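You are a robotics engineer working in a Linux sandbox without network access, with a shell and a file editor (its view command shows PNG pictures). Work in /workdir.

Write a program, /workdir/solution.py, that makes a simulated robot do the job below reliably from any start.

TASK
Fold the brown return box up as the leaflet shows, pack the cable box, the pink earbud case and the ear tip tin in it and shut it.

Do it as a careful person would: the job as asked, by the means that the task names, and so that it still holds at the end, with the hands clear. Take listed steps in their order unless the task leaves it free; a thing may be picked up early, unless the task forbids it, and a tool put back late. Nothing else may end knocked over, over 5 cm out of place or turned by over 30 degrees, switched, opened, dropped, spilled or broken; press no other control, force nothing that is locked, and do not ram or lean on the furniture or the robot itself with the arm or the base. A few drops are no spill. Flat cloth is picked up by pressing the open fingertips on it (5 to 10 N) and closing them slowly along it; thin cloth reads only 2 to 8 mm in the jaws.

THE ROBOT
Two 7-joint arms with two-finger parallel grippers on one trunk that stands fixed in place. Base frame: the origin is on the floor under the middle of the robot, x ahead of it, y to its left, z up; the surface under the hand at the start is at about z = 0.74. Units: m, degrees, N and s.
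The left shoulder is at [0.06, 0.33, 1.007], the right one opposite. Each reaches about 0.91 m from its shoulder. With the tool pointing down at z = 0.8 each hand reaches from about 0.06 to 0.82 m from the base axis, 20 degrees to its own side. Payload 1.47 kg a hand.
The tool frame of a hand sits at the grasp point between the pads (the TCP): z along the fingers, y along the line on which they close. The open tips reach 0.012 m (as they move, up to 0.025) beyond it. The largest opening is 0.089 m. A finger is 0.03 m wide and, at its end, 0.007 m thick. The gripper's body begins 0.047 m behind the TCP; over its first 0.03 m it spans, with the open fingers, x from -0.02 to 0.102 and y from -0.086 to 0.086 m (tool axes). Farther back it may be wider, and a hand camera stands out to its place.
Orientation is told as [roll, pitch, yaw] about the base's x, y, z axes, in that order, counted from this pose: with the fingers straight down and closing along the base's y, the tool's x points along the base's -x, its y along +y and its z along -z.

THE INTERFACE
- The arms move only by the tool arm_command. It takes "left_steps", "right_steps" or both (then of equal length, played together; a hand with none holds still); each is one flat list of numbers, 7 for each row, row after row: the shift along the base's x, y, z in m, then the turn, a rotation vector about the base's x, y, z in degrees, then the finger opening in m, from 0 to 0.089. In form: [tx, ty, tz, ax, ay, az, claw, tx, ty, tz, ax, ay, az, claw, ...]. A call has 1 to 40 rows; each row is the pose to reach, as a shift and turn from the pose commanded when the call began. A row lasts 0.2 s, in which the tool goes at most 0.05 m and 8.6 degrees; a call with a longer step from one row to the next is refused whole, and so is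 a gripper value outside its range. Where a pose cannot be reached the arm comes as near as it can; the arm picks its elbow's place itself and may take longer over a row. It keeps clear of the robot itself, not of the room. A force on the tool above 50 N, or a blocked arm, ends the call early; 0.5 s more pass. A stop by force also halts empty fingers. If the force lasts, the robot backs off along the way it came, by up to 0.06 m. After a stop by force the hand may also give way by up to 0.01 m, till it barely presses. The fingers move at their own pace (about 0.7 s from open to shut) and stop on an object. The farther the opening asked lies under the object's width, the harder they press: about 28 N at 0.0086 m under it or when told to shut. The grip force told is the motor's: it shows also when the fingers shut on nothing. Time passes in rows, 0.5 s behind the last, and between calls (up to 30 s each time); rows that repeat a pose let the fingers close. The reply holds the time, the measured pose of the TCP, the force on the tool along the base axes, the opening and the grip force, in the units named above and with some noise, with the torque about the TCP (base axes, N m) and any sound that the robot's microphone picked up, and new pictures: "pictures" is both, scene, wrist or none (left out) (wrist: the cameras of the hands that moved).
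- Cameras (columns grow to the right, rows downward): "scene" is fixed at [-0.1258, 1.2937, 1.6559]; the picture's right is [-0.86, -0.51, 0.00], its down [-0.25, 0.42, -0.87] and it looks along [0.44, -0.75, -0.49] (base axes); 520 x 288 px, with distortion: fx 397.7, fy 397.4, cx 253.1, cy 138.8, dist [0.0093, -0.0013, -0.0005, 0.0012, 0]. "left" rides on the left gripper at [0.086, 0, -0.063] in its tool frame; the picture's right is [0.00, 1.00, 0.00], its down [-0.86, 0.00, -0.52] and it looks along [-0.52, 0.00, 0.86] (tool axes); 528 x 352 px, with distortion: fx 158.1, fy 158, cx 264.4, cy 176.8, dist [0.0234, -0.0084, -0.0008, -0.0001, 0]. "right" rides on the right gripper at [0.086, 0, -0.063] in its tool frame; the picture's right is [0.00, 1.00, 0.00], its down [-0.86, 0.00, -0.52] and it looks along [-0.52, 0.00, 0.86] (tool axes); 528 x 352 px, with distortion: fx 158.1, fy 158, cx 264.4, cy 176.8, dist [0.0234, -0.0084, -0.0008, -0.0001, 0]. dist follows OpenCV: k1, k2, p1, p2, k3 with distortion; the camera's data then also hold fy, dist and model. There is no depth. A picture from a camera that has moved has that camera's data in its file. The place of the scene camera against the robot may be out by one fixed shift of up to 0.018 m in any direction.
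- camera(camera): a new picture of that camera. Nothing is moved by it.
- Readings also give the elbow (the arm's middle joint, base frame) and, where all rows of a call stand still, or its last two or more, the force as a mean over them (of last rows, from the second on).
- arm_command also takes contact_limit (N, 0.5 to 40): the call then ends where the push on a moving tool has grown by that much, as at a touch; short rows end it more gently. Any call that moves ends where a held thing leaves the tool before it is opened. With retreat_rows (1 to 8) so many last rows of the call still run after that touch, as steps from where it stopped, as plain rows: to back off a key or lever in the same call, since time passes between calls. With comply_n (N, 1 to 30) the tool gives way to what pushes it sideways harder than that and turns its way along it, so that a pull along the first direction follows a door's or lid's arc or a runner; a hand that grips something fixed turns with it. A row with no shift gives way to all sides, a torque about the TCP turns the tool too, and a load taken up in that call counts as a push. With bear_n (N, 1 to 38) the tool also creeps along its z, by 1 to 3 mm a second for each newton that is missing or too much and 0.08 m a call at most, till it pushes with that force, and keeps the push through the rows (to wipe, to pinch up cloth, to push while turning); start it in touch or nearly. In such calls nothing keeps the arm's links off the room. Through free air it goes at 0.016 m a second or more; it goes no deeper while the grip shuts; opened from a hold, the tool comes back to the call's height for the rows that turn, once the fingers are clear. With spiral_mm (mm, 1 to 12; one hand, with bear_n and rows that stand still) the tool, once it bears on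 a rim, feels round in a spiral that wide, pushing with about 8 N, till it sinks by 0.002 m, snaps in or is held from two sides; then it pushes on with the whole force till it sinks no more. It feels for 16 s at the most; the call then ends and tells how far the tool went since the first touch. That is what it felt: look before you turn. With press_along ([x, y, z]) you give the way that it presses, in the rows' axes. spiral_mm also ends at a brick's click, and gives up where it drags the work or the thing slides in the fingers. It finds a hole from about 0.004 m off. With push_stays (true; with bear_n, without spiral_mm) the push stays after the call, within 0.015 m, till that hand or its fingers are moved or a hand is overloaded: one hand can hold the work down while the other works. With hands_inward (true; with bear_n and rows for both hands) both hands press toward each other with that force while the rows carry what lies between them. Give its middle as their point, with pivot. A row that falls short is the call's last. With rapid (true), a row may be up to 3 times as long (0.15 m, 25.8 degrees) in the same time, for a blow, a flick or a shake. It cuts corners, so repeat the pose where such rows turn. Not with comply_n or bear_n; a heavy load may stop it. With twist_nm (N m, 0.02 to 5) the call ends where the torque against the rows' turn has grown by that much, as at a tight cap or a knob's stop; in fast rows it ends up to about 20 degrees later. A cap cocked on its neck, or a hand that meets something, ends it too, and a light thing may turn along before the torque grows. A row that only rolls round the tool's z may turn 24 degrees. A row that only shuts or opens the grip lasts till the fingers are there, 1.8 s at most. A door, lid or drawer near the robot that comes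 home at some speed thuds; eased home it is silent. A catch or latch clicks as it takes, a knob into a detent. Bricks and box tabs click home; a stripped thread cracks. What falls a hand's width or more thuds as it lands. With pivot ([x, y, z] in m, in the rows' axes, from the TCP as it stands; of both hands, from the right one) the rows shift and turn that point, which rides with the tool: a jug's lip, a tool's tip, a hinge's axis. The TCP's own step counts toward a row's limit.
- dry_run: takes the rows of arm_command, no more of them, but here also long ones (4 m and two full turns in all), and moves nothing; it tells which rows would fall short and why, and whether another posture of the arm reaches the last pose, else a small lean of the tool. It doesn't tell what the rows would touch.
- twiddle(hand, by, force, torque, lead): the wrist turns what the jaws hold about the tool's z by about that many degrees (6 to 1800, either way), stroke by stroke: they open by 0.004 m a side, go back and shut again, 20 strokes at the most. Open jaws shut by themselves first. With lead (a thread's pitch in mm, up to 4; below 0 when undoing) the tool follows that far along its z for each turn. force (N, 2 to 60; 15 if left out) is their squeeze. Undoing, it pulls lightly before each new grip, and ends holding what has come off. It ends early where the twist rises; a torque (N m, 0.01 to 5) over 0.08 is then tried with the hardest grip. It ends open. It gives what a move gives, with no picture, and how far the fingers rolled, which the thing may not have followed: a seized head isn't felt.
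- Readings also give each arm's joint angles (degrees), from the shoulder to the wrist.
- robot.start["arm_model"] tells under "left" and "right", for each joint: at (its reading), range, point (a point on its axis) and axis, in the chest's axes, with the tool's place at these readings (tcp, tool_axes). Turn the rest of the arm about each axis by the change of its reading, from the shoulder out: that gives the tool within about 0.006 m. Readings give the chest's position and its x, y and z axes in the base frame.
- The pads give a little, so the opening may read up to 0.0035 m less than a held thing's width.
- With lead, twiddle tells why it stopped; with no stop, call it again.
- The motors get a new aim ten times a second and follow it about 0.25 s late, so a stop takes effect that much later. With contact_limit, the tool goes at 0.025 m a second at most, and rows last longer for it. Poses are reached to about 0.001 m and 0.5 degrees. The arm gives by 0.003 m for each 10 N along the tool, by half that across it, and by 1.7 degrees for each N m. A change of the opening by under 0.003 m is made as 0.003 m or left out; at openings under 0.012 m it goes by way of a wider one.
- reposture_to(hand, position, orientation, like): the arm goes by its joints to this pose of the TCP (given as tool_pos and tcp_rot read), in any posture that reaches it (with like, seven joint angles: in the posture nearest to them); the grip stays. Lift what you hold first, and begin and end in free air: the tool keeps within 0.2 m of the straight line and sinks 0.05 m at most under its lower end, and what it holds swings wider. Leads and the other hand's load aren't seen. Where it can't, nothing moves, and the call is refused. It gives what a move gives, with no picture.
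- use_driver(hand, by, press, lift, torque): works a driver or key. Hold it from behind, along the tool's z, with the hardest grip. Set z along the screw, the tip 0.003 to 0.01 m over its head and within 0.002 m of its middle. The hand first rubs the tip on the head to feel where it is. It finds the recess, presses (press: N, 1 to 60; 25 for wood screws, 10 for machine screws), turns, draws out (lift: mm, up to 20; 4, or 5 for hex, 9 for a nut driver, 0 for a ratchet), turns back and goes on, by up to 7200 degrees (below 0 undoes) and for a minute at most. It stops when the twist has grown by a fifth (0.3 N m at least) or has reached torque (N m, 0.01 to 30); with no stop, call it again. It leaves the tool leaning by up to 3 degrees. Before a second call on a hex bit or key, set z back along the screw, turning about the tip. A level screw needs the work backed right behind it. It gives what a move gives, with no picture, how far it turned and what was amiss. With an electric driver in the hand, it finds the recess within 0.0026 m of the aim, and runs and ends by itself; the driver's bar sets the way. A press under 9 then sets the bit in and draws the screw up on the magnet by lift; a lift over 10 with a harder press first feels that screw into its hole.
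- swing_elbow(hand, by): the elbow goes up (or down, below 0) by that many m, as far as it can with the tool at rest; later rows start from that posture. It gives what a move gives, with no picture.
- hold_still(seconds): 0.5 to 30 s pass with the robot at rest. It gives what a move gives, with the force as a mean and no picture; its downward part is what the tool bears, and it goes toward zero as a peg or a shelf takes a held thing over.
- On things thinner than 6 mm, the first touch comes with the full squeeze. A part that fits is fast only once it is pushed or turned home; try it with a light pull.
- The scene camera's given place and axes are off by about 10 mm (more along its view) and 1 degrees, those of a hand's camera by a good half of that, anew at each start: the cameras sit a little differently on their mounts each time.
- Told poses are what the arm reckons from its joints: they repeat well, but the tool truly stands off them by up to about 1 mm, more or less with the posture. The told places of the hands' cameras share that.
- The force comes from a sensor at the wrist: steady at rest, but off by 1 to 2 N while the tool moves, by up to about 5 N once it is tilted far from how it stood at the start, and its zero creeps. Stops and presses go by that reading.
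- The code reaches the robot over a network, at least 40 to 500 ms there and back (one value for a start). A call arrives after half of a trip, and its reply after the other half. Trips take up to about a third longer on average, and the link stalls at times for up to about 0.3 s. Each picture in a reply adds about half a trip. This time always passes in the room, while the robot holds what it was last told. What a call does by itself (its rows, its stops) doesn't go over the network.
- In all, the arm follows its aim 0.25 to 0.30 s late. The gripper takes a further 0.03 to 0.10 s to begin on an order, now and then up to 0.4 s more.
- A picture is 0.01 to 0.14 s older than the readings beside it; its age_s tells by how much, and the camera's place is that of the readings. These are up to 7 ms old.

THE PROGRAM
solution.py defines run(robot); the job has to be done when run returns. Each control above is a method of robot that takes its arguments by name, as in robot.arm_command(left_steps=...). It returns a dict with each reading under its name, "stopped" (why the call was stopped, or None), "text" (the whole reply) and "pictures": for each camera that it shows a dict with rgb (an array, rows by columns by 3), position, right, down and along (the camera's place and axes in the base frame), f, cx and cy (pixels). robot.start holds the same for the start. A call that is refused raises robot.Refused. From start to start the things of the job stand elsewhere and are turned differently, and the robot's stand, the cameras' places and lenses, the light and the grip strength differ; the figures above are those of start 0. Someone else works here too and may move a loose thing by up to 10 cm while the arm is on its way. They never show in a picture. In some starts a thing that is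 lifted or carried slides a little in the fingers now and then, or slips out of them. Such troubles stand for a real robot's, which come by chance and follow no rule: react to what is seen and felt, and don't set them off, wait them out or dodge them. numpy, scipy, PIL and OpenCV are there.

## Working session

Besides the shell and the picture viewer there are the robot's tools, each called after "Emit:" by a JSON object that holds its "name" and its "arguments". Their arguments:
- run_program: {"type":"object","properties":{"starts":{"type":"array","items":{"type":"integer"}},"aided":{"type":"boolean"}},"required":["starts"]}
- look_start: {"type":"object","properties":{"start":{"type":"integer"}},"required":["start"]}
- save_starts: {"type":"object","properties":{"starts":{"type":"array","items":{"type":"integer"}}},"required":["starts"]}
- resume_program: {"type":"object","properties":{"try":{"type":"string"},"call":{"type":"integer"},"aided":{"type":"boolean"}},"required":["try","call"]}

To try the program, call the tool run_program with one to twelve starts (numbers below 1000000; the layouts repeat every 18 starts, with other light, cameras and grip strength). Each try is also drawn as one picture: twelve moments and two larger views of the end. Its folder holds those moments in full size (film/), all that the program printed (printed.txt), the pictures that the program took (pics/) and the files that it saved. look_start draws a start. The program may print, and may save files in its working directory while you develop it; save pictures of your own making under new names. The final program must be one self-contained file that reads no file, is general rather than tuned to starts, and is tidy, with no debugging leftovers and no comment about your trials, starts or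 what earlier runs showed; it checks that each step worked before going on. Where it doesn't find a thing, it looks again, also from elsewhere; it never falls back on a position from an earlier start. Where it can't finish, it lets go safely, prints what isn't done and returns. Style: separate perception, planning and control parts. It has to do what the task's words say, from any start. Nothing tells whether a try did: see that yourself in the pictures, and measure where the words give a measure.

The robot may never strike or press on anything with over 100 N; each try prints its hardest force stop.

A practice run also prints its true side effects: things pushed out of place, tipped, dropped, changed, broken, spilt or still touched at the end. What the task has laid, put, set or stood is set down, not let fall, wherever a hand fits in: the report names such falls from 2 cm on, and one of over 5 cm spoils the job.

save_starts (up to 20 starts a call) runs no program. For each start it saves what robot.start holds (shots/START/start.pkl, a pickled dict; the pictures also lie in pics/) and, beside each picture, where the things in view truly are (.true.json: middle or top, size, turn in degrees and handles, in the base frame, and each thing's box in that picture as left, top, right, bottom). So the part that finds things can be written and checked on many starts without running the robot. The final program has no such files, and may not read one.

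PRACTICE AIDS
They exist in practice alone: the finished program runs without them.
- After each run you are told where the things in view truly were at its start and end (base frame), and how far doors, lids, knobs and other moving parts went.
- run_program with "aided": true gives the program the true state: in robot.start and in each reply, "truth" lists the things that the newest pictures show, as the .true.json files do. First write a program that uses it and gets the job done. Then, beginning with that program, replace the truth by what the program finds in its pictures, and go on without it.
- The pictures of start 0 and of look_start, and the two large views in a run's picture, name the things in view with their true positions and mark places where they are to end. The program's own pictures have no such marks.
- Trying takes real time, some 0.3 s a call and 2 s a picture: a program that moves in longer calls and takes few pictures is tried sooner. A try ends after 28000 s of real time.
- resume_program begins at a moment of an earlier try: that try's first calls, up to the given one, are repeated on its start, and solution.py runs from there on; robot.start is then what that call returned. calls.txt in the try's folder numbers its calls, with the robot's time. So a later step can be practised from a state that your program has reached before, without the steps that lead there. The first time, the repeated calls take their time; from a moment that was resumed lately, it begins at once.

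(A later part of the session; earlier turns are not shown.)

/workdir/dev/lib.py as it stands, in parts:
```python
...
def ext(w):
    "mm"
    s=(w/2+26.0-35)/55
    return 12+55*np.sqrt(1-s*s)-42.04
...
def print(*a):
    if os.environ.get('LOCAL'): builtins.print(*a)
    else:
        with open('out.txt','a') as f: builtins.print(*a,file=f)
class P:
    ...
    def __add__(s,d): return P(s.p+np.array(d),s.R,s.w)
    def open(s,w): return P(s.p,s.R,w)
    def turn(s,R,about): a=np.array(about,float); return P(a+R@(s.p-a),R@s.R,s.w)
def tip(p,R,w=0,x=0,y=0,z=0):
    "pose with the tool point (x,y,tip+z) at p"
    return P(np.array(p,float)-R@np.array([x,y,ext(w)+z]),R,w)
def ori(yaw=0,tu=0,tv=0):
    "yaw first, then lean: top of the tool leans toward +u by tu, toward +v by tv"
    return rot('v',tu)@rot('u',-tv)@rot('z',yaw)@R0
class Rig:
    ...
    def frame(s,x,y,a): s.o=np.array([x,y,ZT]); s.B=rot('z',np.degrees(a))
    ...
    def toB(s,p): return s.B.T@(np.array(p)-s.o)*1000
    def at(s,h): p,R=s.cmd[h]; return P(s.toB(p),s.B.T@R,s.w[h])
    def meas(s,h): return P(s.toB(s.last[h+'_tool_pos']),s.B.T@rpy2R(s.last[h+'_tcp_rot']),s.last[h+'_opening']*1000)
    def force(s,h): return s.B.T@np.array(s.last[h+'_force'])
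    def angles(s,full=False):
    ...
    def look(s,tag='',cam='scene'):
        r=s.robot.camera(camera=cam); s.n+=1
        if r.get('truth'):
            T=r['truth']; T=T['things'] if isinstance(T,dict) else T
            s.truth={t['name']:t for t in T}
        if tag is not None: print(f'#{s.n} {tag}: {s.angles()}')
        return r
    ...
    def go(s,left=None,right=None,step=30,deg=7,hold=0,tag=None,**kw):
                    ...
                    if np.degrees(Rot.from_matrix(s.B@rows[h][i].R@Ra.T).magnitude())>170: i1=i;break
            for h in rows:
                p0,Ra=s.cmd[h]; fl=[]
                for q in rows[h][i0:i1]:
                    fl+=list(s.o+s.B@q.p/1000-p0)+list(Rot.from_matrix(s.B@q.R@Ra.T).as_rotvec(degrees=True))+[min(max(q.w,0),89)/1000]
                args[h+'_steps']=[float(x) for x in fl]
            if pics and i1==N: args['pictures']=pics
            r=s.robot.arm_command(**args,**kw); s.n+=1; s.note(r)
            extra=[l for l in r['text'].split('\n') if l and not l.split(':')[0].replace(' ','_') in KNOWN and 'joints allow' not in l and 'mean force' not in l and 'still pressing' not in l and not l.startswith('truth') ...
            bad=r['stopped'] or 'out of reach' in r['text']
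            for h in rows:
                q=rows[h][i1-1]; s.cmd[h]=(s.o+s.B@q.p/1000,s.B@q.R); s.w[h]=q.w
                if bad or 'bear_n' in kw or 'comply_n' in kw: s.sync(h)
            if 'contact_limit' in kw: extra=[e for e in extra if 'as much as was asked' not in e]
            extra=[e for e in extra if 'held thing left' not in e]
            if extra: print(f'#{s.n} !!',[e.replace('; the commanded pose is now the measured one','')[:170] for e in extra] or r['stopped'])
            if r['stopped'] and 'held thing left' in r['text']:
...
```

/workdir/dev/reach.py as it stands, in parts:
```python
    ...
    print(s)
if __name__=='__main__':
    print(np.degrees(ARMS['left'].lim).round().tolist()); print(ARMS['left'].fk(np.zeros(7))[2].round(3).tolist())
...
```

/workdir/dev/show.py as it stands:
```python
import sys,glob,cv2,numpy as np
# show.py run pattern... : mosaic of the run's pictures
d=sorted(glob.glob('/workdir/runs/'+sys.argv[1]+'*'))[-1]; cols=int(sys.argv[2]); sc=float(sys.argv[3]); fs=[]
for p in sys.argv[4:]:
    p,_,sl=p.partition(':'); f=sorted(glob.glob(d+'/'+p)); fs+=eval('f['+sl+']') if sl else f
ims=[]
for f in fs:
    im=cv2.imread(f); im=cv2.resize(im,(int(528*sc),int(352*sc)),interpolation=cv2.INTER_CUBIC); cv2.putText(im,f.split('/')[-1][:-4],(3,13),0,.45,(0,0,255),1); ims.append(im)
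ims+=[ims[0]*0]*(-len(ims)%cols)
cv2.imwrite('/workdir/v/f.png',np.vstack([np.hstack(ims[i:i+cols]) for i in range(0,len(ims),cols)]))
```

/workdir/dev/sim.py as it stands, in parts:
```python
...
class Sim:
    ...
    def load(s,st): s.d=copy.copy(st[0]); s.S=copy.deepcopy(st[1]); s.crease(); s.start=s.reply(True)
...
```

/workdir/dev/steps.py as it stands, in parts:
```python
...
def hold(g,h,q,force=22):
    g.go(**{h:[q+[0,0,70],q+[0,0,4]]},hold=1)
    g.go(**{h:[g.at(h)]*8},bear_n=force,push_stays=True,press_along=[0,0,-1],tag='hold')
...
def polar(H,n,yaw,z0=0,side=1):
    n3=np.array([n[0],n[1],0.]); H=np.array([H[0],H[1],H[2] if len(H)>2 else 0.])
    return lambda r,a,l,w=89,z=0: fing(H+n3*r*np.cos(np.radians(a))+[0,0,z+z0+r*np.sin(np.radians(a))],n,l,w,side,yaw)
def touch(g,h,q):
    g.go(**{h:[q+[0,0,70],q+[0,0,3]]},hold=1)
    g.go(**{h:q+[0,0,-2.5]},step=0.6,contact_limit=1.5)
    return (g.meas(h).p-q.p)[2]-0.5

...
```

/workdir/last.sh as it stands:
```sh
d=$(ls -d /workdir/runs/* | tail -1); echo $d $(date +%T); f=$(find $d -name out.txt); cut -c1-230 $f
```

```bash
cd /workdir && ./last.sh; tail -3 runs/031*/calls.txt | cut -c1-200; python3 dev/show.py 031 2 1.2 'pics/*scene.png:-2:' 'pics/*right.png:-7:-6' 'pics/*right.png:-1:'
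```

```text
/workdir/runs/031_start12 10:23:46
#3 !! ['heard: click, click']
#3 seat: L e(1,0,5) F(0,-3,9) J(19,16,11,124,-5,40,33) WT=81 IW=98
#4 seated: L J(19,10,12,121,-3,50,32) 
#8 grip: R w9.5 J(42,36,3,98,-3,46,47) 
#9 tip30: R F(0,1,0) w9.5 J(12,22,27,120,33,25,7) BW=22 |box (11,0,35,0,28)
#10 tip60: R F(0,1,-2) w9.5 J(-20,22,44,129,78,41,-46) BW=57 LID=2 |box (33,0,56,0,58)
#11 tip91: R F(0,3,-3) w9.5 J(-36,41,39,127,78,69,-68) BW=90 |box (65,0,63,0,90)
#12 tip50: R F(0,1,-4) w9.5 J(-12,21,42,127,69,32,-33) BW=49 LID=0 |box (24,0,49,1,50)
#13 tip38: R F(0,0,-2) w9.5 J(1,21,36,124,50,25,-11) BW=38 |box (14,-1,39,0,38)
#14 open: R F(0,1,-3) J(1,21,36,124,50,25,-11) 
#15 out: R F(0,1,-3) J(-4,11,35,126,50,35,-10) 
#16 end: R J(-10,-3,23,131,1,51,12) 
140 312.5 s arm_command
141 313.9 s arm_command
142 316.4 s arm_command
```

View /workdir/v/f.png

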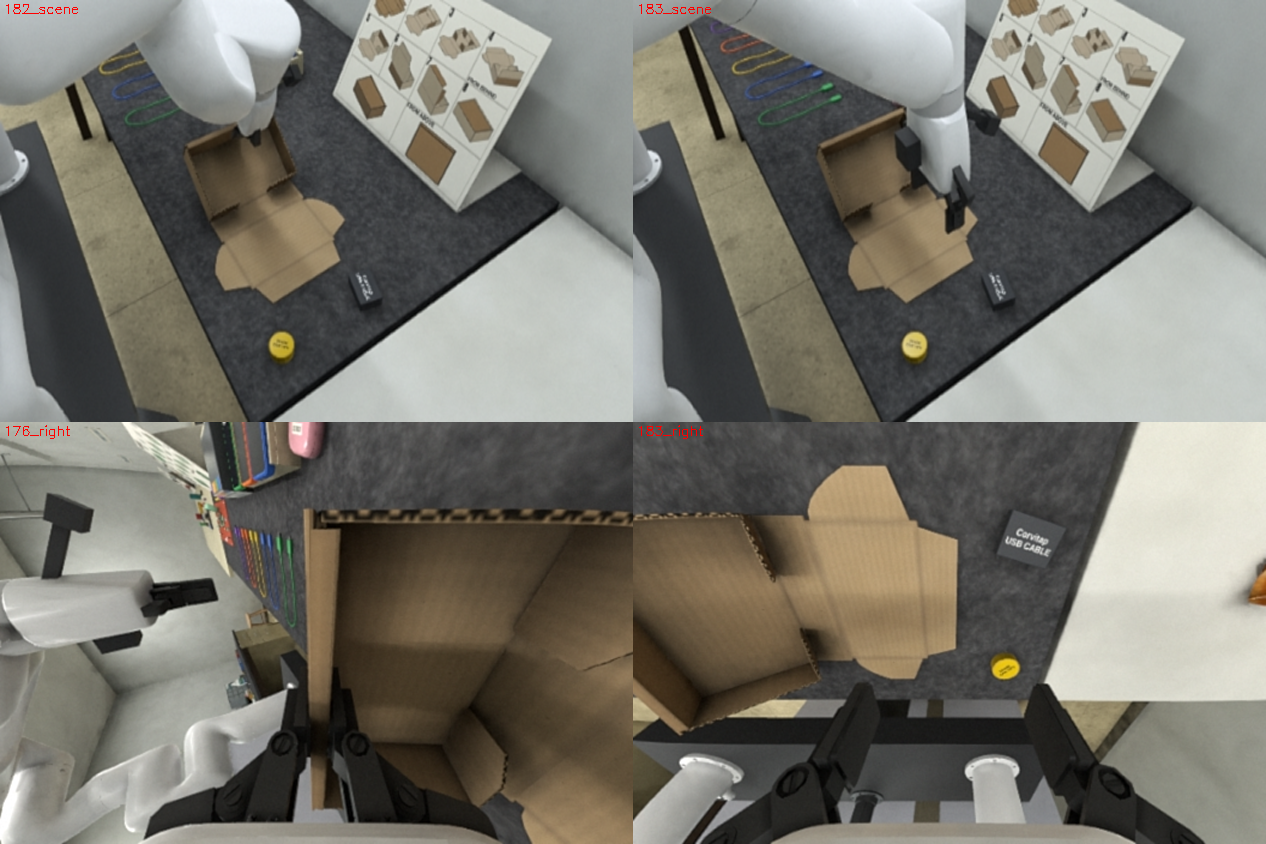

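```bash
cd /workdir && cat >> dev/steps.py <<'E'

def hem(g,h,H,n,yaw,L,top,T='wrist',pre=5.5,lean=22):
    z0=touch(g,h,polar(H,n,yaw)(L+6,0,2.5)); pad=polar(H,n,yaw,z0)
    go=lambda p,**k:g.go(**{h:p},**k)
    go([pad(L+2,0,2.5),pad(L-pre,0,2.5)],step=1.5,hold=2,tag=f'in z0={z0:.1f}')
    go([pad(L-pre,a,2.5+a*.2) for a in (5,10,15,20,25,30,36,42,46)],step=3,hold=1,tag='curl',pictures=T)
    go([pad(L-pre,32,14),pad(L+4,22,18),pad(L+8,0,lean,z=4),pad(L+8,0,lean,50,z=3)],step=6,hold=2,tag='off',pictures=T)
    go([pad(L-5,0,lean,50,3),pad(L-6,15,lean,50,0),pad(L-6,30,lean,50),pad(L-6,45,lean,50)],step=4,hold=1,tag='hook',pictures=T)
    A=[a for a in (60,75,90,105,120,135,150,160) if a<top-4]+[top]
    ov=lambda a,r=L-9:pad(r,a,np.interp(a,[60,170],[lean,12]),np.interp(a,[60,110,150],[50,36,22]),np.interp(a,[60,130,170],[0,1.5,4]))
    go([ov(a) for a in A if a<=105],step=6,hold=1,tag='105',pictures=T)
    for a in A:
        if a>105: go(ov(a),step=6,hold=1,tag=f'{a}',pictures=T)
    go([ov(a) for a in (150,130,110) if a<top]+[pad(L-6,85,20,40),pad(L,60,20,50),pad(L+8,45,20,60),pad(L+8,45,20,60,60)],step=12,hold=1,tag='rel',pictures=T)
def wings(g):
    hold(g,'left',tip([137,0,0],ori(0,-10,0)),24)
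    for sg in (1,-1):
        hem(g,'right',(187,sg*86.9),(0,sg),180,42.4,165)
        g.go(right=[tip([240,sg*130,120],ori(180),60),tip([240,-130,120],ori(180),60)])
    g.go(right=tip([260,0,120],ori(-90),89))
    hem(g,'right',(224.6,0),(1,0),-90,43.2,108)
E
cat > solution.py <<'E'
import sys; sys.path.insert(0,'/workdir/dev')
from steps import *
def run(robot):
    g=Rig(robot); g.look(None); g.frame(.482,.0287,-np.pi/2); print(g.angles(), g.toB(g.truth['brown return box lid']['pivot']),g.toB(g.truth['brown return box lid flap']['pivot']))
    g.go(right=tip([240,100,130],ori(180),89)); g.go(left=[tip([-100,0,200],ori(0,-10,0),0),tip([137,0,200],ori(0,-10,0),0)]); wings(g)
    g.go(right=tip([300,0,150],ori(-90),89),left=g.at('left')+[0,0,160],hold=1,tag='end',pictures='both')
E
```

```text
(no output)
```

Emit:
{"name": "resume_program", "arguments": {"try": "031_start12", "call": 142, "aided": true}}

```text
start 12: the program ran to its end; ended at 430 s after 44 calls; force stops 1, the hardest at 61 N; side effects: none; picture: runs/032_start12/film.png
truly, at the start (base frame, m): brown return box middle [0.469, -0.068, 0.741], turned -62.0 degrees; cable box middle [0.553, -0.308, 0.749], turned -105.0 degrees; brown return box inside top [0.471, -0.067, 0.743], turned -62.0 degrees; pink earbud case middle [0.41, 0.196, 0.751], turned 74.0 degrees; ear tip tin middle [0.385, -0.311, 0.748], turned -47.0 degrees; brown return box left side middle [0.415, 0.035, 0.741], turned to 0.0 degrees (shut 90.0, open 0.0); brown return box left front ear middle [0.337, -0.006, 0.741], turned to -0.0 degrees (shut 90.0, open 0.0); brown return box left back ear middle [0.491, 0.076, 0.741], turned to 0.0 degrees (shut 90.0, open 0.0); brown return box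 right front ear middle [0.446, -0.212, 0.741], turned to -0.0 degrees (shut 90.0, open 0.0); brown return box inner wall middle [0.343, -0.135, 0.741], turned to -0.0 degrees (shut 90.0, open 0.0); brown return box wall top middle [0.367, -0.122, 0.741], turned to -0.0 degrees (shut 90.0, open 0.0); brown return box front wall middle [0.392, -0.108, 0.741], turned to -0.0 degrees (shut 90.0, open 0.0); brown return box right side middle [0.524, -0.171, 0.741], turned to 0.0 degrees (shut 90.0, open 0.0); brown return box back wall middle [0.546, -0.027, 0.741], turned to -0.0 degrees (shut 90.0, open 0.0); brown return box left lid wing middle [0.571, 0.105, 0.741], turned to 0.0 degrees (shut 90.0, open 0.0); brown return box lid middle [0.618, 0.011, 0.741], turned to -0.0 degrees (shut 90.0, open 0.0)
truly, at the end (base frame, m): brown return box middle [0.488, 0.02, 0.776], turned -178.0 degrees; cable box middle [0.553, -0.308, 0.749], turned -105.0 degrees; brown return box inside top [0.488, 0.018, 0.776], turned -178.0 degrees; ear tip tin middle [0.385, -0.311, 0.748], turned -47.0 degrees; brown return box wall top middle [0.488, 0.04, 0.851], turned to 81.6 degrees (shut 90.0, open 0.0); brown return box lid flap middle [0.497, -0.215, 0.742], turned to 0.1 degrees (shut 90.0, open 0.0); brown return box inner wall middle [0.487, 0.05, 0.828], turned to 97.5 degrees (shut 90.0, open 0.0); brown return box right back ear middle [0.427, -0.045, 0.764], turned to 89.1 degrees (shut 90.0, open 0.0); brown return box left back ear middle [0.554, -0.04, 0.764], turned to 90.3 degrees (shut 90.0, open 0.0); brown return box lid middle [0.494, -0.138, 0.741], turned to -0.0 degrees (shut 90.0, open 0.0); brown return box back wall middle [0.491, -0.056, 0.741],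 turned to 34.1 degrees (shut 90.0, open 0.0); brown return box right side middle [0.397, 0.003, 0.797], turned to 89.6 degrees (shut 90.0, open 0.0); brown return box left lid wing middle [0.582, -0.137, 0.76], turned to 87.3 degrees (shut 90.0, open 0.0); brown return box left side middle [0.58, 0.009, 0.797], turned to 89.8 degrees (shut 90.0, open 0.0); brown return box right lid wing middle [0.39, -0.144, 0.747], turned to 17.5 degrees (shut 90.0, open 0.0); leaflet middle [0.9, -0.07, 0.873], turned -90.0 degrees
truly, parts that move: brown return box left side turns from 90 (shut) to 0 (open) degrees: 0 at the start, 0 to 89.9 on the way, 89.8 at the end; brown return box left front ear turns from 90 (shut) to 0 (open) degrees: -0 at the start, -0 to 90 on the way, 89.6 at the end; brown return box left back ear turns from 90 (shut) to 0 (open) degrees: 0 at the start, 0 to 91.2 on the way, 90.3 at the end; brown return box right front ear turns from 90 (shut) to 0 (open) degrees: -0 at the start, -0 to -0 on the way, -0 at the end; brown return box inner wall turns from 90 (shut) to 0 (open) degrees: -0 at the start, -0 to 100.5 on the way, 97.5 at the end; brown return box wall top turns from 90 (shut) to 0 (open) degrees: -0 at the start, -0 to 81.8 on the way, 81.6 at the end; brown return box front wall turns from 90 (shut) to 0 (open) degrees: -0 at the start, -0 to 90.5 on the way, 89.5 at the end; brown return box right side turns from 90 (shut) to 0 (open) degrees: 0 at the start, 0 to 89.7 on the way, 89.6 at the end
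```

```bash
cd /workdir && ./last.sh; tail -1 runs/032*/calls.txt | cut -c1-200
```

```text
/workdir/runs/032_start12 10:29:23
RB=89 FW=90 WT=82 IW=98 BW=37 |box (12,-1,39,0,37) [ 1.10700000e+02 -2.45803378e-14  2.00000000e+00] [ 2.23700000e+02 -4.96713781e-14  2.00000000e+00]
#5 hold: L F(-9,-8,24) 
#8 in z0=0.0: R e(0,5,2) F(-1,8,0) 
#9 curl: R e(0,4,2) F(0,6,1) LS=90 RS=90 LB=90 LW=43
#10 off: R LW=19
#11 hook: R F(2,2,-2) LW=48
#12 105: R e(0,2,2) F(1,3,0) LW=102
#13 120: R e(0,1,1) F(1,2,2) LW=118
#14 135: R F(1,2,2) LW=135
#15 150: R F(1,1,3) LW=148
#16 160: R F(0,1,2) LW=158
#17 165: R F(1,0,3) LW=163
#18 rel: R LW=87
#22 in z0=-0.3: R e(0,-4,0) F(0,-8,7) 
#23 curl: R 
#24 off: R 
#25 hook: R e(1,-5,-3) F(0,-12,3) w52.4 RW=30 |box (14,1,38,1,37)
#26 !! ['stops so far: 1, the hardest at 61 N', 'stopped in row 7 (right hand): the force on the tool passed its limit at 61 N (the readings are from after the stop)']
#26 105: R e(1,-22,-3) w48.3 BW=35 RW=18 |box (11,6,37,2,35)
#27 !! ['stops so far: 1, the hardest at 61 N']
#27 120: R 
#28 !! ['stops so far: 1, the hardest at 61 N']
#28 135: R 
#29 !! ['stops so far: 1, the hardest at 61 N']
#29 150: R w20.7 
#30 !! ['stops so far: 1, the hardest at 61 N']
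#30 160: R w20.7 
#31 !! ['stops so far: 1, the hardest at 61 N']
#31 165: R w20.7 
#32 !! ['stops so far: 1, the hardest at 61 N']
#32 rel: R 
#33 !! ['stops so far: 1, the hardest at 61 N']
#34 !! ['stops so far: 1, the hardest at 61 N']
#35 !! ['stops so far: 1, the hardest at 61 N']
#36 !! ['stops so far: 1, the hardest at 61 N']
#37 !! ['stops so far: 1, the hardest at 61 N']
#37 in z0=1.3: R e(6,1,1) F(10,0,1) w86.7 
#38 !! ['stops so far: 1, the hardest at 61 N']
#38 curl: R e(7,-2,-8) F(8,5,-19) w86.0  |box (9,6,36,2,35)
#39 !! ['stops so far: 1, the hardest at 61 N']
#39 off: R F(0,0,-2) 
#40 !! ['stops so far: 1, the hardest at 61 N']
#40 hook: R F(0,0,-2) 
#41 !! ['stops so far: 1, the hardest at 61 N']
#41 105: R e(4,1,0) F(7,1,0) 
#42 !! ['stops so far: 1, the hardest at 61 N']
#42 108: R e(8,4,4) F(16,-2,8) w38.1 
#43 !! ['stops so far: 1, the hardest at 61 N']
#43 rel: R F(0,0,-2) 
#44 !! ['stops so far: 1, the hardest at 61 N']
#44 end: L e(3,6,1) R 
186 429.9 s arm_command
```

```bash
cd /workdir && ls runs/032*/pics | grep png | tail -32 | tr '\n' ' '; python3 - <<'E'
import json
for l in open('/workdir/runs/032_start12/log.jsonl'):
    r=json.loads(l)
    if 5<=r['n']<=9 or 19<=r['n']<=26: print(r['n'],r['time_s'],r['right_tool_pos'],r['right_tcp_rot'],r['right_force'],r['right_torque'],r['right_opening'],r['right_joint angles'])
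E
```

```text
184_right.png 184_scene.png 185_scene.png 194_right.png 195_right.png 196_right.png 197_right.png 198_right.png 200_right.png 201_right.png 202_right.png 203_right.png 204_right.png 210_right.png 211_right.png 212_right.png 213_right.png 214_right.png 215_right.png 217_right.png 218_right.png 219_right.png 220_right.png 226_right.png 228_right.png 229_right.png 230_right.png 231_right.png 232_right.png 233_left.png 233_right.png 233_scene.png Traceback (most recent call last):
  File "<stdin>", line 2, in <module>
FileNotFoundError: [Errno 2] No such file or directory: '/workdir/runs/032_start12/log.jsonl'
```

```bash
cd /workdir && python3 - <<'E'
import json,glob
for l in open(glob.glob('/workdir/runs/032_start12/**/log.jsonl',recursive=True)[0]):
    r=json.loads(l)
    if 5<=r['n']<=9 or 19<=r['n']<=26: print(r['n'],r['time_s'],r['right_tool_pos'],r['right_tcp_rot'],r['right_force'],r['right_torque'],r['right_opening'],r['right_joint angles'])
E
python3 dev/show.py 032 2 1.2 'pics/194_right.png' 'pics/21[0-2]_right.png'
```

```text
Traceback (most recent call last):
  File "<stdin>", line 2, in <module>
IndexError: list index out of range
```

View /workdir/v/f.png

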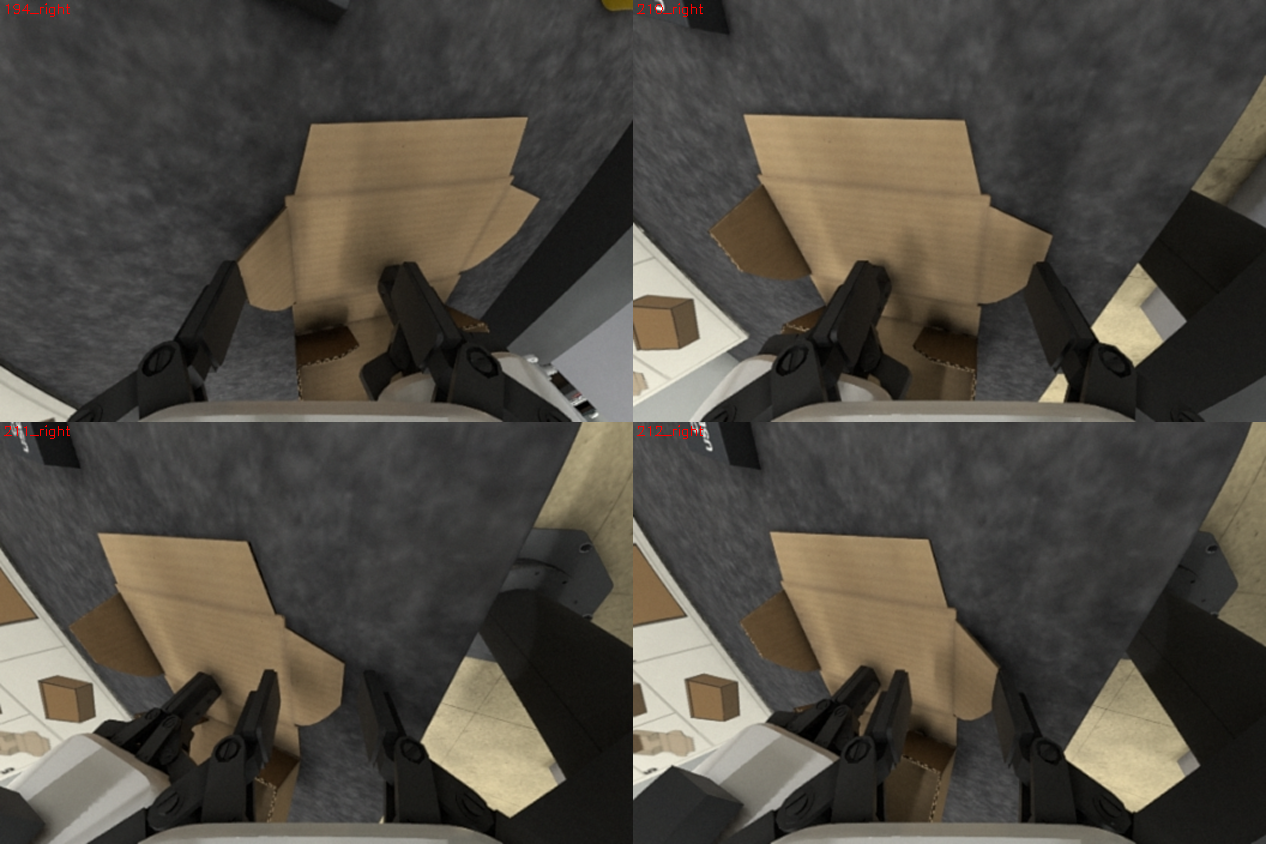

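```bash
cd /workdir && find runs/032_start12 -maxdepth 2 -not -name '*.png' -not -name '*.json' | head; cat > solution.py <<'E'
import sys; sys.path.insert(0,'/workdir/dev')
from steps import *
def run(robot):
    g=Rig(robot); g.look(None); g.frame(.482,.0287,-np.pi/2); print(g.angles(), g.toB(g.truth['brown return box lid']['pivot']))
    g.go(right=[tip([240,130,120],ori(180),60),tip([240,-130,120],ori(180),60)])
    h='right';H=(187,-86.9);n=(0,-1);L=42.4;yaw=180
    z0=touch(g,h,polar(H,n,yaw)(L+6,0,2.5)); pad=polar(H,n,yaw,z0); print('z0',z0)
    def rep(t,pic=False):
        m=g.meas(h); t0=m.p+m.R@[0,np.sign(m.R[1,1])*-m.w/2,ext(m.w)]
        print(t,'tip r=%.1f z=%.1f lean=%.1f w=%.1f'%(-t0[1]-86.9,t0[2],np.degrees(np.arcsin(m.R[1,2])),m.w),np.round(g.force(h),1),np.round(g.B.T@g.last[h+'_torque'],2),g.angles() if pic else '')
    for pre in (5.5,8):
        for r in (L+4,L+1,L-2,L-pre):
            g.go(right=pad(r,0,2.5),step=1.5,hold=2); rep(f'r{r-L:.1f}')
        for a in (3,6,10,15,20,25,30,36,42):
            g.go(right=pad(L-pre,a,2.5+.2*a),step=3,hold=2,pictures='wrist' if a in (10,20,42) else 'none'); rep(f'a{a}',a in (10,20,42))
        g.go(right=[pad(L-pre,32,14),pad(L+4,22,18),pad(L+8,0,2.5,z=10)],step=6,hold=1,tag='off',pictures='wrist')
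E
```

```text
runs/032_start12
runs/032_start12/film
runs/032_start12/calls.txt
runs/032_start12/solution.py
runs/032_start12/printed.txt
runs/032_start12/out.txt
runs/032_start12/pics
```

Emit:
{"name": "resume_program", "arguments": {"try": "032_start12", "call": 160, "aided": true}}

```text
start 12: the program ran to its end; ended at 413 s after 32 calls; force stops 0; side effects: return box lid is still touched; picture: runs/033_start12/film.png
truly, at the start (base frame, m): brown return box middle [0.469, -0.068, 0.741], turned -62.0 degrees; cable box middle [0.553, -0.308, 0.749], turned -105.0 degrees; brown return box inside top [0.471, -0.067, 0.743], turned -62.0 degrees; pink earbud case middle [0.41, 0.196, 0.751], turned 74.0 degrees; ear tip tin middle [0.385, -0.311, 0.748], turned -47.0 degrees; brown return box left side middle [0.415, 0.035, 0.741], turned to 0.0 degrees (shut 90.0, open 0.0); brown return box left front ear middle [0.337, -0.006, 0.741], turned to -0.0 degrees (shut 90.0, open 0.0); brown return box left back ear middle [0.491, 0.076, 0.741], turned to 0.0 degrees (shut 90.0, open 0.0); brown return box right front ear middle [0.446, -0.212, 0.741], turned to -0.0 degrees (shut 90.0, open 0.0); brown return box inner wall middle [0.343, -0.135, 0.741], turned to -0.0 degrees (shut 90.0, open 0.0); brown return box wall top middle [0.367, -0.122, 0.741], turned to -0.0 degrees (shut 90.0, open 0.0); brown return box front wall middle [0.392, -0.108, 0.741], turned to -0.0 degrees (shut 90.0, open 0.0); brown return box right side middle [0.524, -0.171, 0.741], turned to 0.0 degrees (shut 90.0, open 0.0); brown return box back wall middle [0.546, -0.027, 0.741], turned to -0.0 degrees (shut 90.0, open 0.0); brown return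 box left lid wing middle [0.571, 0.105, 0.741], turned to 0.0 degrees (shut 90.0, open 0.0); brown return box lid middle [0.618, 0.011, 0.741], turned to -0.0 degrees (shut 90.0, open 0.0)
truly, at the end (base frame, m): brown return box middle [0.483, 0.015, 0.778], turned -179.0 degrees; cable box middle [0.553, -0.308, 0.749], turned -105.0 degrees; brown return box inside top [0.483, 0.013, 0.779], turned -179.0 degrees; pink earbud case middle [0.66, 0.221, 0.751], turned 74.0 degrees; ear tip tin middle [0.385, -0.311, 0.748], turned -47.0 degrees; brown return box right lid wing middle [0.38, -0.145, 0.745], turned to 10.2 degrees (shut 90.0, open 0.0); brown return box lid middle [0.485, -0.141, 0.741], turned to 0.2 degrees (shut 90.0, open 0.0); brown return box back wall middle [0.484, -0.059, 0.741], turned to 36.6 degrees (shut 90.0, open 0.0); brown return box left back ear middle [0.547, -0.046, 0.764], turned to 90.3 degrees (shut 90.0, open 0.0); brown return box right back ear middle [0.42, -0.048, 0.763], turned to 89.1 degrees (shut 90.0, open 0.0); brown return box left lid wing middle [0.573, -0.143, 0.76], turned to 87.3 degrees (shut 90.0, open 0.0); brown return box lid flap middle [0.486, -0.218, 0.742], turned to 0.0 degrees (shut 90.0, open 0.0); brown return box left side middle [0.575, 0.001, 0.799], turned to 89.8 degrees (shut 90.0, open 0.0); brown return box right side middle [0.392, -0.001, 0.799], turned to 89.6 degrees (shut 90.0, open 0.0); brown return box wall top middle [0.483, 0.032, 0.854], turned to 81.6 degrees (shut 90.0, open 0.0); brown return box front wall middle [0.483, 0.05, 0.835], turned to 89.5 degrees (shut 90.0, open 0.0)
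truly, parts that move: brown return box left side turns from 90 (shut) to 0 (open) degrees: 0 at the start, 0 to 89.9 on the way, 89.8 at the end; brown return box left front ear turns from 90 (shut) to 0 (open) degrees: -0 at the start, -0 to -0 on the way, -0 at the end; brown return box left back ear turns from 90 (shut) to 0 (open) degrees: 0 at the start, 0 to 90.4 on the way, 90.3 at the end; brown return box right front ear turns from 90 (shut) to 0 (open) degrees: -0 at the start, -0 to -0 on the way, -0 at the end; brown return box inner wall turns from 90 (shut) to 0 (open) degrees: -0 at the start, -0 to 97.5 on the way, 97.5 at the end; brown return box wall top turns from 90 (shut) to 0 (open) degrees: -0 at the start, -0 to 81.6 on the way, 81.6 at the end; brown return box front wall turns from 90 (shut) to 0 (open) degrees: -0 at the start, -0 to 89.5 on the way, 89.5 at the end; brown return box right side turns from 90 (shut) to 0 (open) degrees: 0 at the start, 0 to 89.7 on the way, 89.6 at the end
```

```bash
cd /workdir && ./last.sh
```

```text
/workdir/runs/033_start12 10:34:12
LS=90 RS=90 LB=90 RB=89 WT=82 IW=98 BW=37 LW=87 |box (12,0,38,0,37) [ 1.11700000e+02 -2.48023824e-14  1.00000000e+00]
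z0 0.0014014066520662283
r4.0 tip r=46.7 z=0.5 lean=2.5 w=88.7 [-1.  -2.   3.1] [-0.21  0.12 -0.04] 
r1.0 tip r=44.4 z=0.4 lean=2.4 w=88.7 [-0.1 -2.7  3.2] [-0.19  0.05  0.02] 
r-2.0 tip r=41.4 z=0.4 lean=2.4 w=88.7 [-0.7 -2.8  3.4] [-0.21  0.04  0.01] 
r-5.5 tip r=40.9 z=0.3 lean=1.9 w=89.1 [-0.4 -7.5  5.1] [-0.35  0.05  0.  ] 
a3 tip r=40.9 z=0.5 lean=2.8 w=89.1 [-1.  -6.8  0.7] [-0.14  0.   -0.02] 
a6 tip r=40.3 z=1.3 lean=3.5 w=88.7 [-1.5 -5.9 -0.3] [-0.09  0.02 -0.04] 
a10 tip r=40.0 z=5.0 lean=4.3 w=88.7 [-1.9 -5.1 -1.3] [-0.03 -0.05 -0.05] FW=90 RW=6
a15 tip r=39.3 z=7.7 lean=5.1 w=88.7 [-0.4 -5.3 -2. ] [-0.02 -0.03  0.  ] 
a20 tip r=38.2 z=10.5 lean=6.3 w=88.7 [-0.  -5.4 -2.4] [-0.01 -0.08  0.02] RW=14
a25 tip r=37.5 z=12.5 lean=7.4 w=88.7 [-0.7 -5.7 -2.1] [-0.01 -0.05 -0.03] 
a30 tip r=31.9 z=18.2 lean=8.6 w=88.7 [-0.4  0.  -0.6] [ 0.03 -0.05 -0.02] 
a36 tip r=29.8 z=21.6 lean=9.7 w=88.7 [-0.4  0.1 -0.5] [ 0.01 -0.06 -0.03] 
a42 tip r=27.0 z=24.3 lean=11.1 w=88.7 [-0.9  0.1 -0.5] [ 0.01 -0.13 -0.04] RW=1
#18 off: R 
r4.0 tip r=46.8 z=0.5 lean=2.5 w=88.7 [-0.4 -1.2  2.8] [-0.19 -0.01 -0.02] 
r1.0 tip r=43.7 z=0.4 lean=2.5 w=88.7 [ 0.1 -1.8  3.5] [-0.24  0.01  0.  ] 
r-2.0 tip r=41.3 z=0.5 lean=2.4 w=88.7 [ 0.5 -3.3  3.9] [-0.2   0.02  0.04] 
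r-8.0 tip r=39.6 z=0.4 lean=1.8 w=89.1 [ 0.3 -9.8  6.6] [-0.4   0.08  0.04] 
a3 tip r=39.4 z=0.5 lean=2.6 w=89.1 [-1.4 -9.2  1.8] [-0.2  -0.02 -0.04] 
a6 tip r=39.2 z=2.1 lean=3.2 w=89.1 [-1.7 -8.7 -0.2] [-0.12  0.   -0.04] 
a10 tip r=38.8 z=3.6 lean=4.0 w=89.1 [-1.8 -8.1 -0.4] [-0.13 -0.03 -0.05] RW=5 |box (14,1,38,1,37)
a15 tip r=38.3 z=6.3 lean=5.0 w=89.1 [-1.6 -7.7 -1. ] [-0.11 -0.03 -0.02] 
a20 tip r=37.5 z=9.3 lean=6.1 w=89.1 [-1.3 -8.2 -1.4] [-0.1  -0.01 -0.02] RW=12
a25 tip r=36.9 z=11.7 lean=7.1 w=89.1 [-0.7 -8.5 -1.5] [-0.1  -0.08  0.01] 
a30 tip r=35.7 z=14.7 lean=7.8 w=89.1 [-0.2 -8.4 -0.9] [-0.13 -0.03  0.05] 
a36 tip r=34.5 z=17.8 lean=9.0 w=89.1 [ -0.6 -10.4   0.6] [-0.21 -0.09  0.04] 
a42 tip r=32.8 z=20.6 lean=10.1 w=89.1 [ -0.8 -12.    2.5] [-0.36 -0.06  0.03] RW=29
#32 off: R RW=10
```

```bash
cd /workdir && cat >> dev/steps.py <<'E'

def outward(g,h,p):
    d=(g.o+g.B@np.array(p)/1000-[.06,.33 if h=='left' else -.33,0])*[1,1,0]; return g.B.T@d/np.linalg.norm(d)
def hold(g,h,q,force=33):
    d=-(outward(g,h,q.p)*.75+[0,0,1]); d/=np.linalg.norm(d); q=q-0 if 0 else q
    g.go(**{h:[q+[0,0,70],q+[0,0,3]-d*1.5]},hold=1)
    g.go(**{h:[g.at(h)]*8},bear_n=float(-d[2]*force),push_stays=True,press_along=[float(x) for x in g.B@d],tag='hold')
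def hem(g,h,H,n,yaw,L,top,T='wrist',pre=7.5,lean=22):
    z0=touch(g,h,polar(H,n,yaw)(L+6,0,2.5)); pad=polar(H,n,yaw,z0); n3=np.array([*n,0.])
    go=lambda p,**k:g.go(**{h:p},**k)
    go([pad(L+2,0,2.5),pad(L-4.5,0,2.5)],step=1.5,hold=2,tag=f'in z0={z0:.1f}')
    E=L-4.5+(g.meas(h).p-g.at(h).p)@n3; print(f'edge {E-L:.1f}')
    H=np.array(H)+np.array(n)*(E-L); pad=polar(H,n,yaw,z0); up=-2.4*outward(g,h,[*H,0])@n3
    go([pad(L-pre,0,2.5,z=max(up,0)*.5)]+[pad(L-pre,a,2.5+a*.2,z=up*min(1,a/10)) for a in (5,10,15,20,25,30,36,42)],step=3,hold=2,tag='curl',pictures=T)
    go([pad(L-pre+2,32,14),pad(L+4,22,18),pad(L+8,0,lean,z=4),pad(L+8,0,lean,50,z=3)],step=6,hold=2,tag='off',pictures=T)
    if not go([pad(L-5,0,lean,50,3),pad(L-6,15,lean,50,0),pad(L-6,30,lean,50),pad(L-6,45,lean,50)],step=4,hold=1,tag='hook',pictures=T,contact_limit=8): raise SystemExit
    A=[a for a in (60,75,90,105,120,135,150,160) if a<top-4]+[top]
    ov=lambda a,r=L-9:pad(r,a,np.interp(a,[60,170],[lean,12]),np.interp(a,[60,110,150],[50,36,22]),np.interp(a,[60,130,170],[0,1.5,4]))
    go([ov(a) for a in A],step=7,hold=2,tag='over',pictures=T)
    go([ov(a) for a in (150,130,110) if a<top]+[pad(L-6,85,20,40),pad(L,60,20,50),pad(L+8,45,20,60),pad(L+8,45,20,60,60)],step=12,hold=1,tag='rel',pictures=T)
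def wings(g):
    hold(g,'left',tip([137,0,0],ori(0,-10,0)))
    for sg in (1,-1):
        hem(g,'right',(187,sg*86.9),(0,sg),180,42.4,165)
        g.go(right=[tip([240,sg*130,120],ori(180),60),tip([240,-130,120],ori(180),60)])
    g.go(right=tip([260,0,120],ori(-90),89))
    hem(g,'right',(224.6,0),(1,0),-90,43.2,108)
E
sed -i "s/and not l.startswith('truth')\]/and not l.startswith(('truth','stops so far'))]/; s/log.jsonl/log.txt/" dev/lib.py
cat > solution.py <<'E'
import sys; sys.path.insert(0,'/workdir/dev')
from steps import *
def run(robot):
    g=Rig(robot); g.look(None); g.frame(.482,.0295,-np.pi/2); print(g.angles())
    g.go(right=tip([240,100,130],ori(180),89)); g.go(left=[tip([-100,0,200],ori(0,-10,0),0),tip([137,0,200],ori(0,-10,0),0)]); wings(g)
    g.go(right=tip([300,0,150],ori(-90),89),left=g.at('left')+[0,0,160],hold=1,tag='end',pictures='both')
E
```

```text
(no output)
```

Emit:
{"name": "resume_program", "arguments": {"try": "031_start12", "call": 142, "aided": true}}

```text
start 12: the program crashed; ended at 325 s after 3 calls; force stops 0; side effects: none; picture: runs/034_start12/film.png
truly, at the start (base frame, m): brown return box middle [0.469, -0.068, 0.741], turned -62.0 degrees; cable box middle [0.553, -0.308, 0.749], turned -105.0 degrees; brown return box inside top [0.471, -0.067, 0.743], turned -62.0 degrees; pink earbud case middle [0.41, 0.196, 0.751], turned 74.0 degrees; ear tip tin middle [0.385, -0.311, 0.748], turned -47.0 degrees; brown return box left side middle [0.415, 0.035, 0.741], turned to 0.0 degrees (shut 90.0, open 0.0); brown return box left front ear middle [0.337, -0.006, 0.741], turned to -0.0 degrees (shut 90.0, open 0.0); brown return box left back ear middle [0.491, 0.076, 0.741], turned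 to 0.0 degrees (shut 90.0, open 0.0); brown return box right front ear middle [0.446, -0.212, 0.741], turned to -0.0 degrees (shut 90.0, open 0.0); brown return box inner wall middle [0.343, -0.135, 0.741], turned to -0.0 degrees (shut 90.0, open 0.0); brown return box wall top middle [0.367, -0.122, 0.741], turned to -0.0 degrees (shut 90.0, open 0.0); brown return box front wall middle [0.392, -0.108, 0.741], turned to -0.0 degrees (shut 90.0, open 0.0); brown return box right side middle [0.524, -0.171, 0.741], turned to 0.0 degrees (shut 90.0, open 0.0); brown return box back wall middle [0.546, -0.027, 0.741], turned to -0.0 degrees (shut 90.0, open 0.0); brown return box left lid wing middle [0.571, 0.105, 0.741], turned to 0.0 degrees (shut 90.0, open 0.0); brown return box lid middle [0.618, 0.011, 0.741], turned to -0.0 degrees (shut 90.0, open 0.0)
truly, at the end (base frame, m): brown return box middle [0.481, 0.017, 0.779], turned -180.0 degrees; cable box middle [0.553, -0.308, 0.749], turned -105.0 degrees; brown return box inside top [0.481, 0.015, 0.779], turned -180.0 degrees; pink earbud case middle [0.66, 0.221, 0.751], turned 74.0 degrees; ear tip tin middle [0.385, -0.311, 0.748], turned -47.0 degrees; brown return box left lid wing middle [0.587, -0.141, 0.742], turned to 0.3 degrees (shut 90.0, open 0.0); brown return box lid flap middle [0.482, -0.216, 0.742], turned to 0.0 degrees (shut 90.0, open 0.0); brown return box wall top middle [0.481, 0.034, 0.854], turned to 81.5 degrees (shut 90.0, open 0.0); brown return box lid middle [0.482, -0.139, 0.742], turned to -0.1 degrees (shut 90.0, open 0.0); brown return box inner wall middle [0.481, 0.045, 0.833], turned to 97.5 degrees (shut 90.0, open 0.0); brown return box front wall middle [0.481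, 0.051, 0.836], turned to 89.5 degrees (shut 90.0, open 0.0); brown return box left back ear middle [0.545, -0.044, 0.764], turned to 90.4 degrees (shut 90.0, open 0.0); brown return box left front ear middle [0.543, 0.049, 0.834], turned to 89.6 degrees (shut 90.0, open 0.0); brown return box left side middle [0.573, 0.003, 0.799], turned to 89.9 degrees (shut 90.0, open 0.0); brown return box right side middle [0.39, 0.002, 0.799], turned to 89.7 degrees (shut 90.0, open 0.0); brown return box right back ear middle [0.418, -0.045, 0.763], turned to 89.2 degrees (shut 90.0, open 0.0)
truly, parts that move: brown return box left side turns from 90 (shut) to 0 (open) degrees: 0 at the start, 0 to 89.9 on the way, 89.9 at the end; brown return box left front ear turns from 90 (shut) to 0 (open) degrees: -0 at the start, -0 to 89.6 on the way, 89.6 at the end; brown return box left back ear turns from 90 (shut) to 0 (open) degrees: 0 at the start, 0 to 90.4 on the way, 90.4 at the end; brown return box right front ear turns from 90 (shut) to 0 (open) degrees: -0 at the start, -0 to -0 on the way, -0 at the end; brown return box inner wall turns from 90 (shut) to 0 (open) degrees: -0 at the start, -0 to 97.5 on the way, 97.5 at the end; brown return box wall top turns from 90 (shut) to 0 (open) degrees: -0 at the start, -0 to 81.5 on the way, 81.5 at the end; brown return box front wall turns from 90 (shut) to 0 (open) degrees: -0 at the start, -0 to 89.5 on the way, 89.5 at the end; brown return box right side turns from 90 (shut) to 0 (open) degrees: 0 at the start, 0 to 89.7 on the way, 89.7 at the end
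Traceback (most recent call last):
  File "solution.py", line 5, in run
    g.go(right=tip([240,100,130],ori(180),89)); g.go(left=[tip([-100,0,200],ori(0,-10,0),0),tip([137,0,200],ori(0,-10,0),0)]); wings(g)
                                                                                                                               ~~~~~^^^
  File "/workdir/dev/steps.py", line 189, in wings
    hold(g,'left',tip([137,0,0],ori(0,-10,0)))
    ~~~~^^^^^^^^^^^^^^^^^^^^^^^^^^^^^^^^^^^^^^
  File "/workdir/dev/steps.py", line 173, in hold
    g.go(**{h:[q+[0,0,70],q+[0,0,3]-d*1.5]},hold=1)
                          ~~~~~~~~~^~~~~~
TypeError: unsupported operand type(s) for -: 'P' and 'float'
```

```bash
cd /workdir && ./last.sh; tail -1 runs/034*/calls.txt | cut -c1-200
```

```text
/workdir/runs/034_start12 10:36:31
FW=90 WT=82 IW=98 BW=37 |box (12,-1,39,0,37)
145 325.0 s arm_command
```

```bash
cd /workdir && sed -i 's/^    def open(s,w)/    def __sub__(s,d): return P(s.p-np.array(d),s.R,s.w)\n    def open(s,w)/' dev/lib.py && cat > dev/mock.py <<'E'
"syntax/limit check: runs solution.py on a robot that follows perfectly"
import sys,pickle,json,glob,runpy,os,copy,numpy as np
from scipy.spatial.transform import Rotation as Rot
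R0=np.diag([-1.,1,-1])
class Robot:
    class Refused(Exception): pass
    def __init__(s,k=12):
        s.start=pickle.load(open(f'/workdir/shots/{k}/start.pkl','rb')); s.r=dict(s.start); s.t=0; s.n=0
        T={}
        for f in glob.glob(f'/workdir/shots/{k}/pics/*.true.json'):
            j=json.load(open(f)); T.update({t['name']:t for t in (j['things'] if isinstance(j,dict) else j)})
        s.r['truth']=s.start['truth']=list(T.values()); s.r['text']=''; s.r['stopped']=None
    def out(s,dt): s.t+=dt; s.n+=1; s.r['time_s']=s.t; return dict(s.r)
    def arm_command(s,**k):
        for h in ('left','right'):
            if h+'_steps' not in k: continue
            a=np.array(k[h+'_steps']).reshape(-1,7); assert 1<=len(a)<=40
            b=np.vstack([np.zeros(7),a]); assert np.linalg.norm(np.diff(b[:,:3],axis=0),axis=1).max()<=.05
            R=Rot.from_rotvec(b[:,3:6],degrees=True); assert np.degrees((R[1:]*R[:-1].inv()).magnitude()).max()<=24
            s.r[h+'_tool_pos']=list(np.array(s.r[h+'_tool_pos'])+a[-1,:3]); s.r[h+'_opening']=a[-1,6]
            s.r[h+'_tcp_rot']=list((R[-1]*Rot.from_euler('xyz',s.r[h+'_tcp_rot'],degrees=True)).as_euler('xyz',degrees=True))
        return s.out(len(a)*.2+.7)
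    def camera(s,camera): return s.out(.3)
    def hold_still(s,seconds): return s.out(seconds)
    def dry_run(s,**k): return s.out(.2)
    def reposture_to(s,hand,position,orientation,like=None): s.r[hand+'_tool_pos']=position; s.r[hand+'_tcp_rot']=orientation; return s.out(3)
if __name__=='__main__':
    os.chdir('/tmp'); r=Robot(); runpy.run_path('/workdir/solution.py')['run'](r); print('mock ok',r.n,'calls',round(r.t),'s')
E
python3 dev/mock.py
```

```text
mock ok 33 calls 102 s
```

Emit:
{"name": "resume_program", "arguments": {"try": "031_start12", "call": 142, "aided": true}}

```text
start 12: the program ran to its end; ended at 417 s after 33 calls; force stops 0; side effects: none; picture: runs/035_start12/film.png
truly, at the start (base frame, m): brown return box middle [0.469, -0.068, 0.741], turned -62.0 degrees; cable box middle [0.553, -0.308, 0.749], turned -105.0 degrees; brown return box inside top [0.471, -0.067, 0.743], turned -62.0 degrees; pink earbud case middle [0.41, 0.196, 0.751], turned 74.0 degrees; ear tip tin middle [0.385, -0.311, 0.748], turned -47.0 degrees; brown return box left side middle [0.415, 0.035, 0.741], turned to 0.0 degrees (shut 90.0, open 0.0); brown return box left front ear middle [0.337, -0.006, 0.741], turned to -0.0 degrees (shut 90.0, open 0.0); brown return box left back ear middle [0.491, 0.076, 0.741], turned to 0.0 degrees (shut 90.0, open 0.0); brown return box right front ear middle [0.446, -0.212, 0.741], turned to -0.0 degrees (shut 90.0, open 0.0); brown return box inner wall middle [0.343, -0.135, 0.741], turned to -0.0 degrees (shut 90.0, open 0.0); brown return box wall top middle [0.367, -0.122, 0.741], turned to -0.0 degrees (shut 90.0, open 0.0); brown return box front wall middle [0.392, -0.108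, 0.741], turned to -0.0 degrees (shut 90.0, open 0.0); brown return box right side middle [0.524, -0.171, 0.741], turned to 0.0 degrees (shut 90.0, open 0.0); brown return box back wall middle [0.546, -0.027, 0.741], turned to -0.0 degrees (shut 90.0, open 0.0); brown return box left lid wing middle [0.571, 0.105, 0.741], turned to 0.0 degrees (shut 90.0, open 0.0); brown return box lid middle [0.618, 0.011, 0.741], turned to -0.0 degrees (shut 90.0, open 0.0)
truly, at the end (base frame, m): brown return box middle [0.482, 0.027, 0.777], turned 178.0 degrees; cable box middle [0.553, -0.308, 0.749], turned -105.0 degrees; brown return box inside top [0.482, 0.025, 0.777], turned 178.0 degrees; ear tip tin middle [0.385, -0.311, 0.748], turned -47.0 degrees; brown return box wall top middle [0.483, 0.046, 0.852], turned to 81.6 degrees (shut 90.0, open 0.0); brown return box right back ear middle [0.416, -0.033, 0.764], turned to 89.1 degrees (shut 90.0, open 0.0); brown return box inner wall middle [0.484, 0.057, 0.83], turned to 97.5 degrees (shut 90.0, open 0.0); brown return box left back ear middle [0.543, -0.038, 0.764], turned to 90.3 degrees (shut 90.0, open 0.0); brown return box lid middle [0.476, -0.13, 0.742], turned to -0.0 degrees (shut 90.0, open 0.0); brown return box back wall middle [0.479, -0.049, 0.742], turned to 35.0 degrees (shut 90.0, open 0.0); brown return box right side middle [0.39, 0.016, 0.797], turned to 89.6 degrees (shut 90.0, open 0.0); brown return box right lid wing middle [0.387, -0.129, 0.76], turned to 85.4 degrees (shut 90.0, open 0.0); brown return box lid flap middle [0.473, -0.207, 0.742], turned to 2.8 degrees (shut 90.0, open 0.0); brown return box left side middle [0.573, 0.009, 0.797], turned to 89.8 degrees (shut 90.0, open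 0.0); brown return box left lid wing middle [0.565, -0.137, 0.76], turned to 84.4 degrees (shut 90.0, open 0.0); duster middle [0.533, -0.666, 0.761], its own corners [[0.491, -0.583, 0.751], [0.53, -0.635, 0.741], [0.633, -0.722, 0.754], [0.497, -0.592, 0.762]], 21% lying open
truly, parts that move: brown return box left side turns from 90 (shut) to 0 (open) degrees: 0 at the start, 0 to 89.9 on the way, 89.8 at the end; brown return box left front ear turns from 90 (shut) to 0 (open) degrees: -0 at the start, -0 to -0 on the way, -0 at the end; brown return box left back ear turns from 90 (shut) to 0 (open) degrees: 0 at the start, 0 to 90.4 on the way, 90.3 at the end; brown return box right front ear turns from 90 (shut) to 0 (open) degrees: -0 at the start, -0 to -0 on the way, -0 at the end; brown return box inner wall turns from 90 (shut) to 0 (open) degrees: -0 at the start, -0 to 97.5 on the way, 97.5 at the end; brown return box wall top turns from 90 (shut) to 0 (open) degrees: -0 at the start, -0 to 81.6 on the way, 81.6 at the end; brown return box front wall turns from 90 (shut) to 0 (open) degrees: -0 at the start, -0 to 89.5 on the way, 89.5 at the end; brown return box right side turns from 90 (shut) to 0 (open) degrees: 0 at the start, 0 to 89.7 on the way, 89.6 at the end
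```

```bash
cd /workdir && ./last.sh; tail -1 runs/035*/calls.txt | cut -c1-200
```

```text
/workdir/runs/035_start12 10:40:09
FW=90 WT=82 IW=98 BW=37 |box (12,-1,39,0,37)
#5 hold: L e(-2,-1,1) F(9,8,23) 
#8 in z0=0.2: R e(0,3,1) F(-1,7,0) 
edge -1.1
#9 curl: R e(0,5,3) F(0,8,2) LS=90 RS=90 LB=90 RB=89 LW=36
#10 off: R F(1,0,0) LW=14
#11 hook: R F(2,2,-2) LW=46
#12 over: R F(0,0,2) LW=161
#13 rel: R LW=84
#17 in z0=-0.1: R e(0,-6,0) F(-1,-12,6) 
edge 1.7
#18 curl: R e(0,-8,-2) F(0,-16,7) RW=35 |box (10,-2,38,0,37)
#19 off: R RW=16
#20 hook: R F(-1,-2,-3) RW=48
#21 over: R F(-1,0,2) RW=163
#22 rel: R RW=85
#27 in z0=0.0: R e(3,0,0) F(6,-1,3) 
edge -1.9
#28 curl: R e(8,-5,-11) F(8,5,-27) w87.7 LID=2 FL=15 |box (5,1,38,-2,36)
#29 off: R F(0,0,-2) BW=35 LID=0 FL=3 |box (3,0,37,-2,35)
#30 hook: R F(0,0,-2) 
#31 over: R e(7,4,4) F(16,-4,9) 
#32 rel: R F(0,0,-2) 
#33 end: L e(-13,-12,-25) R 
175 416.8 s arm_command
```

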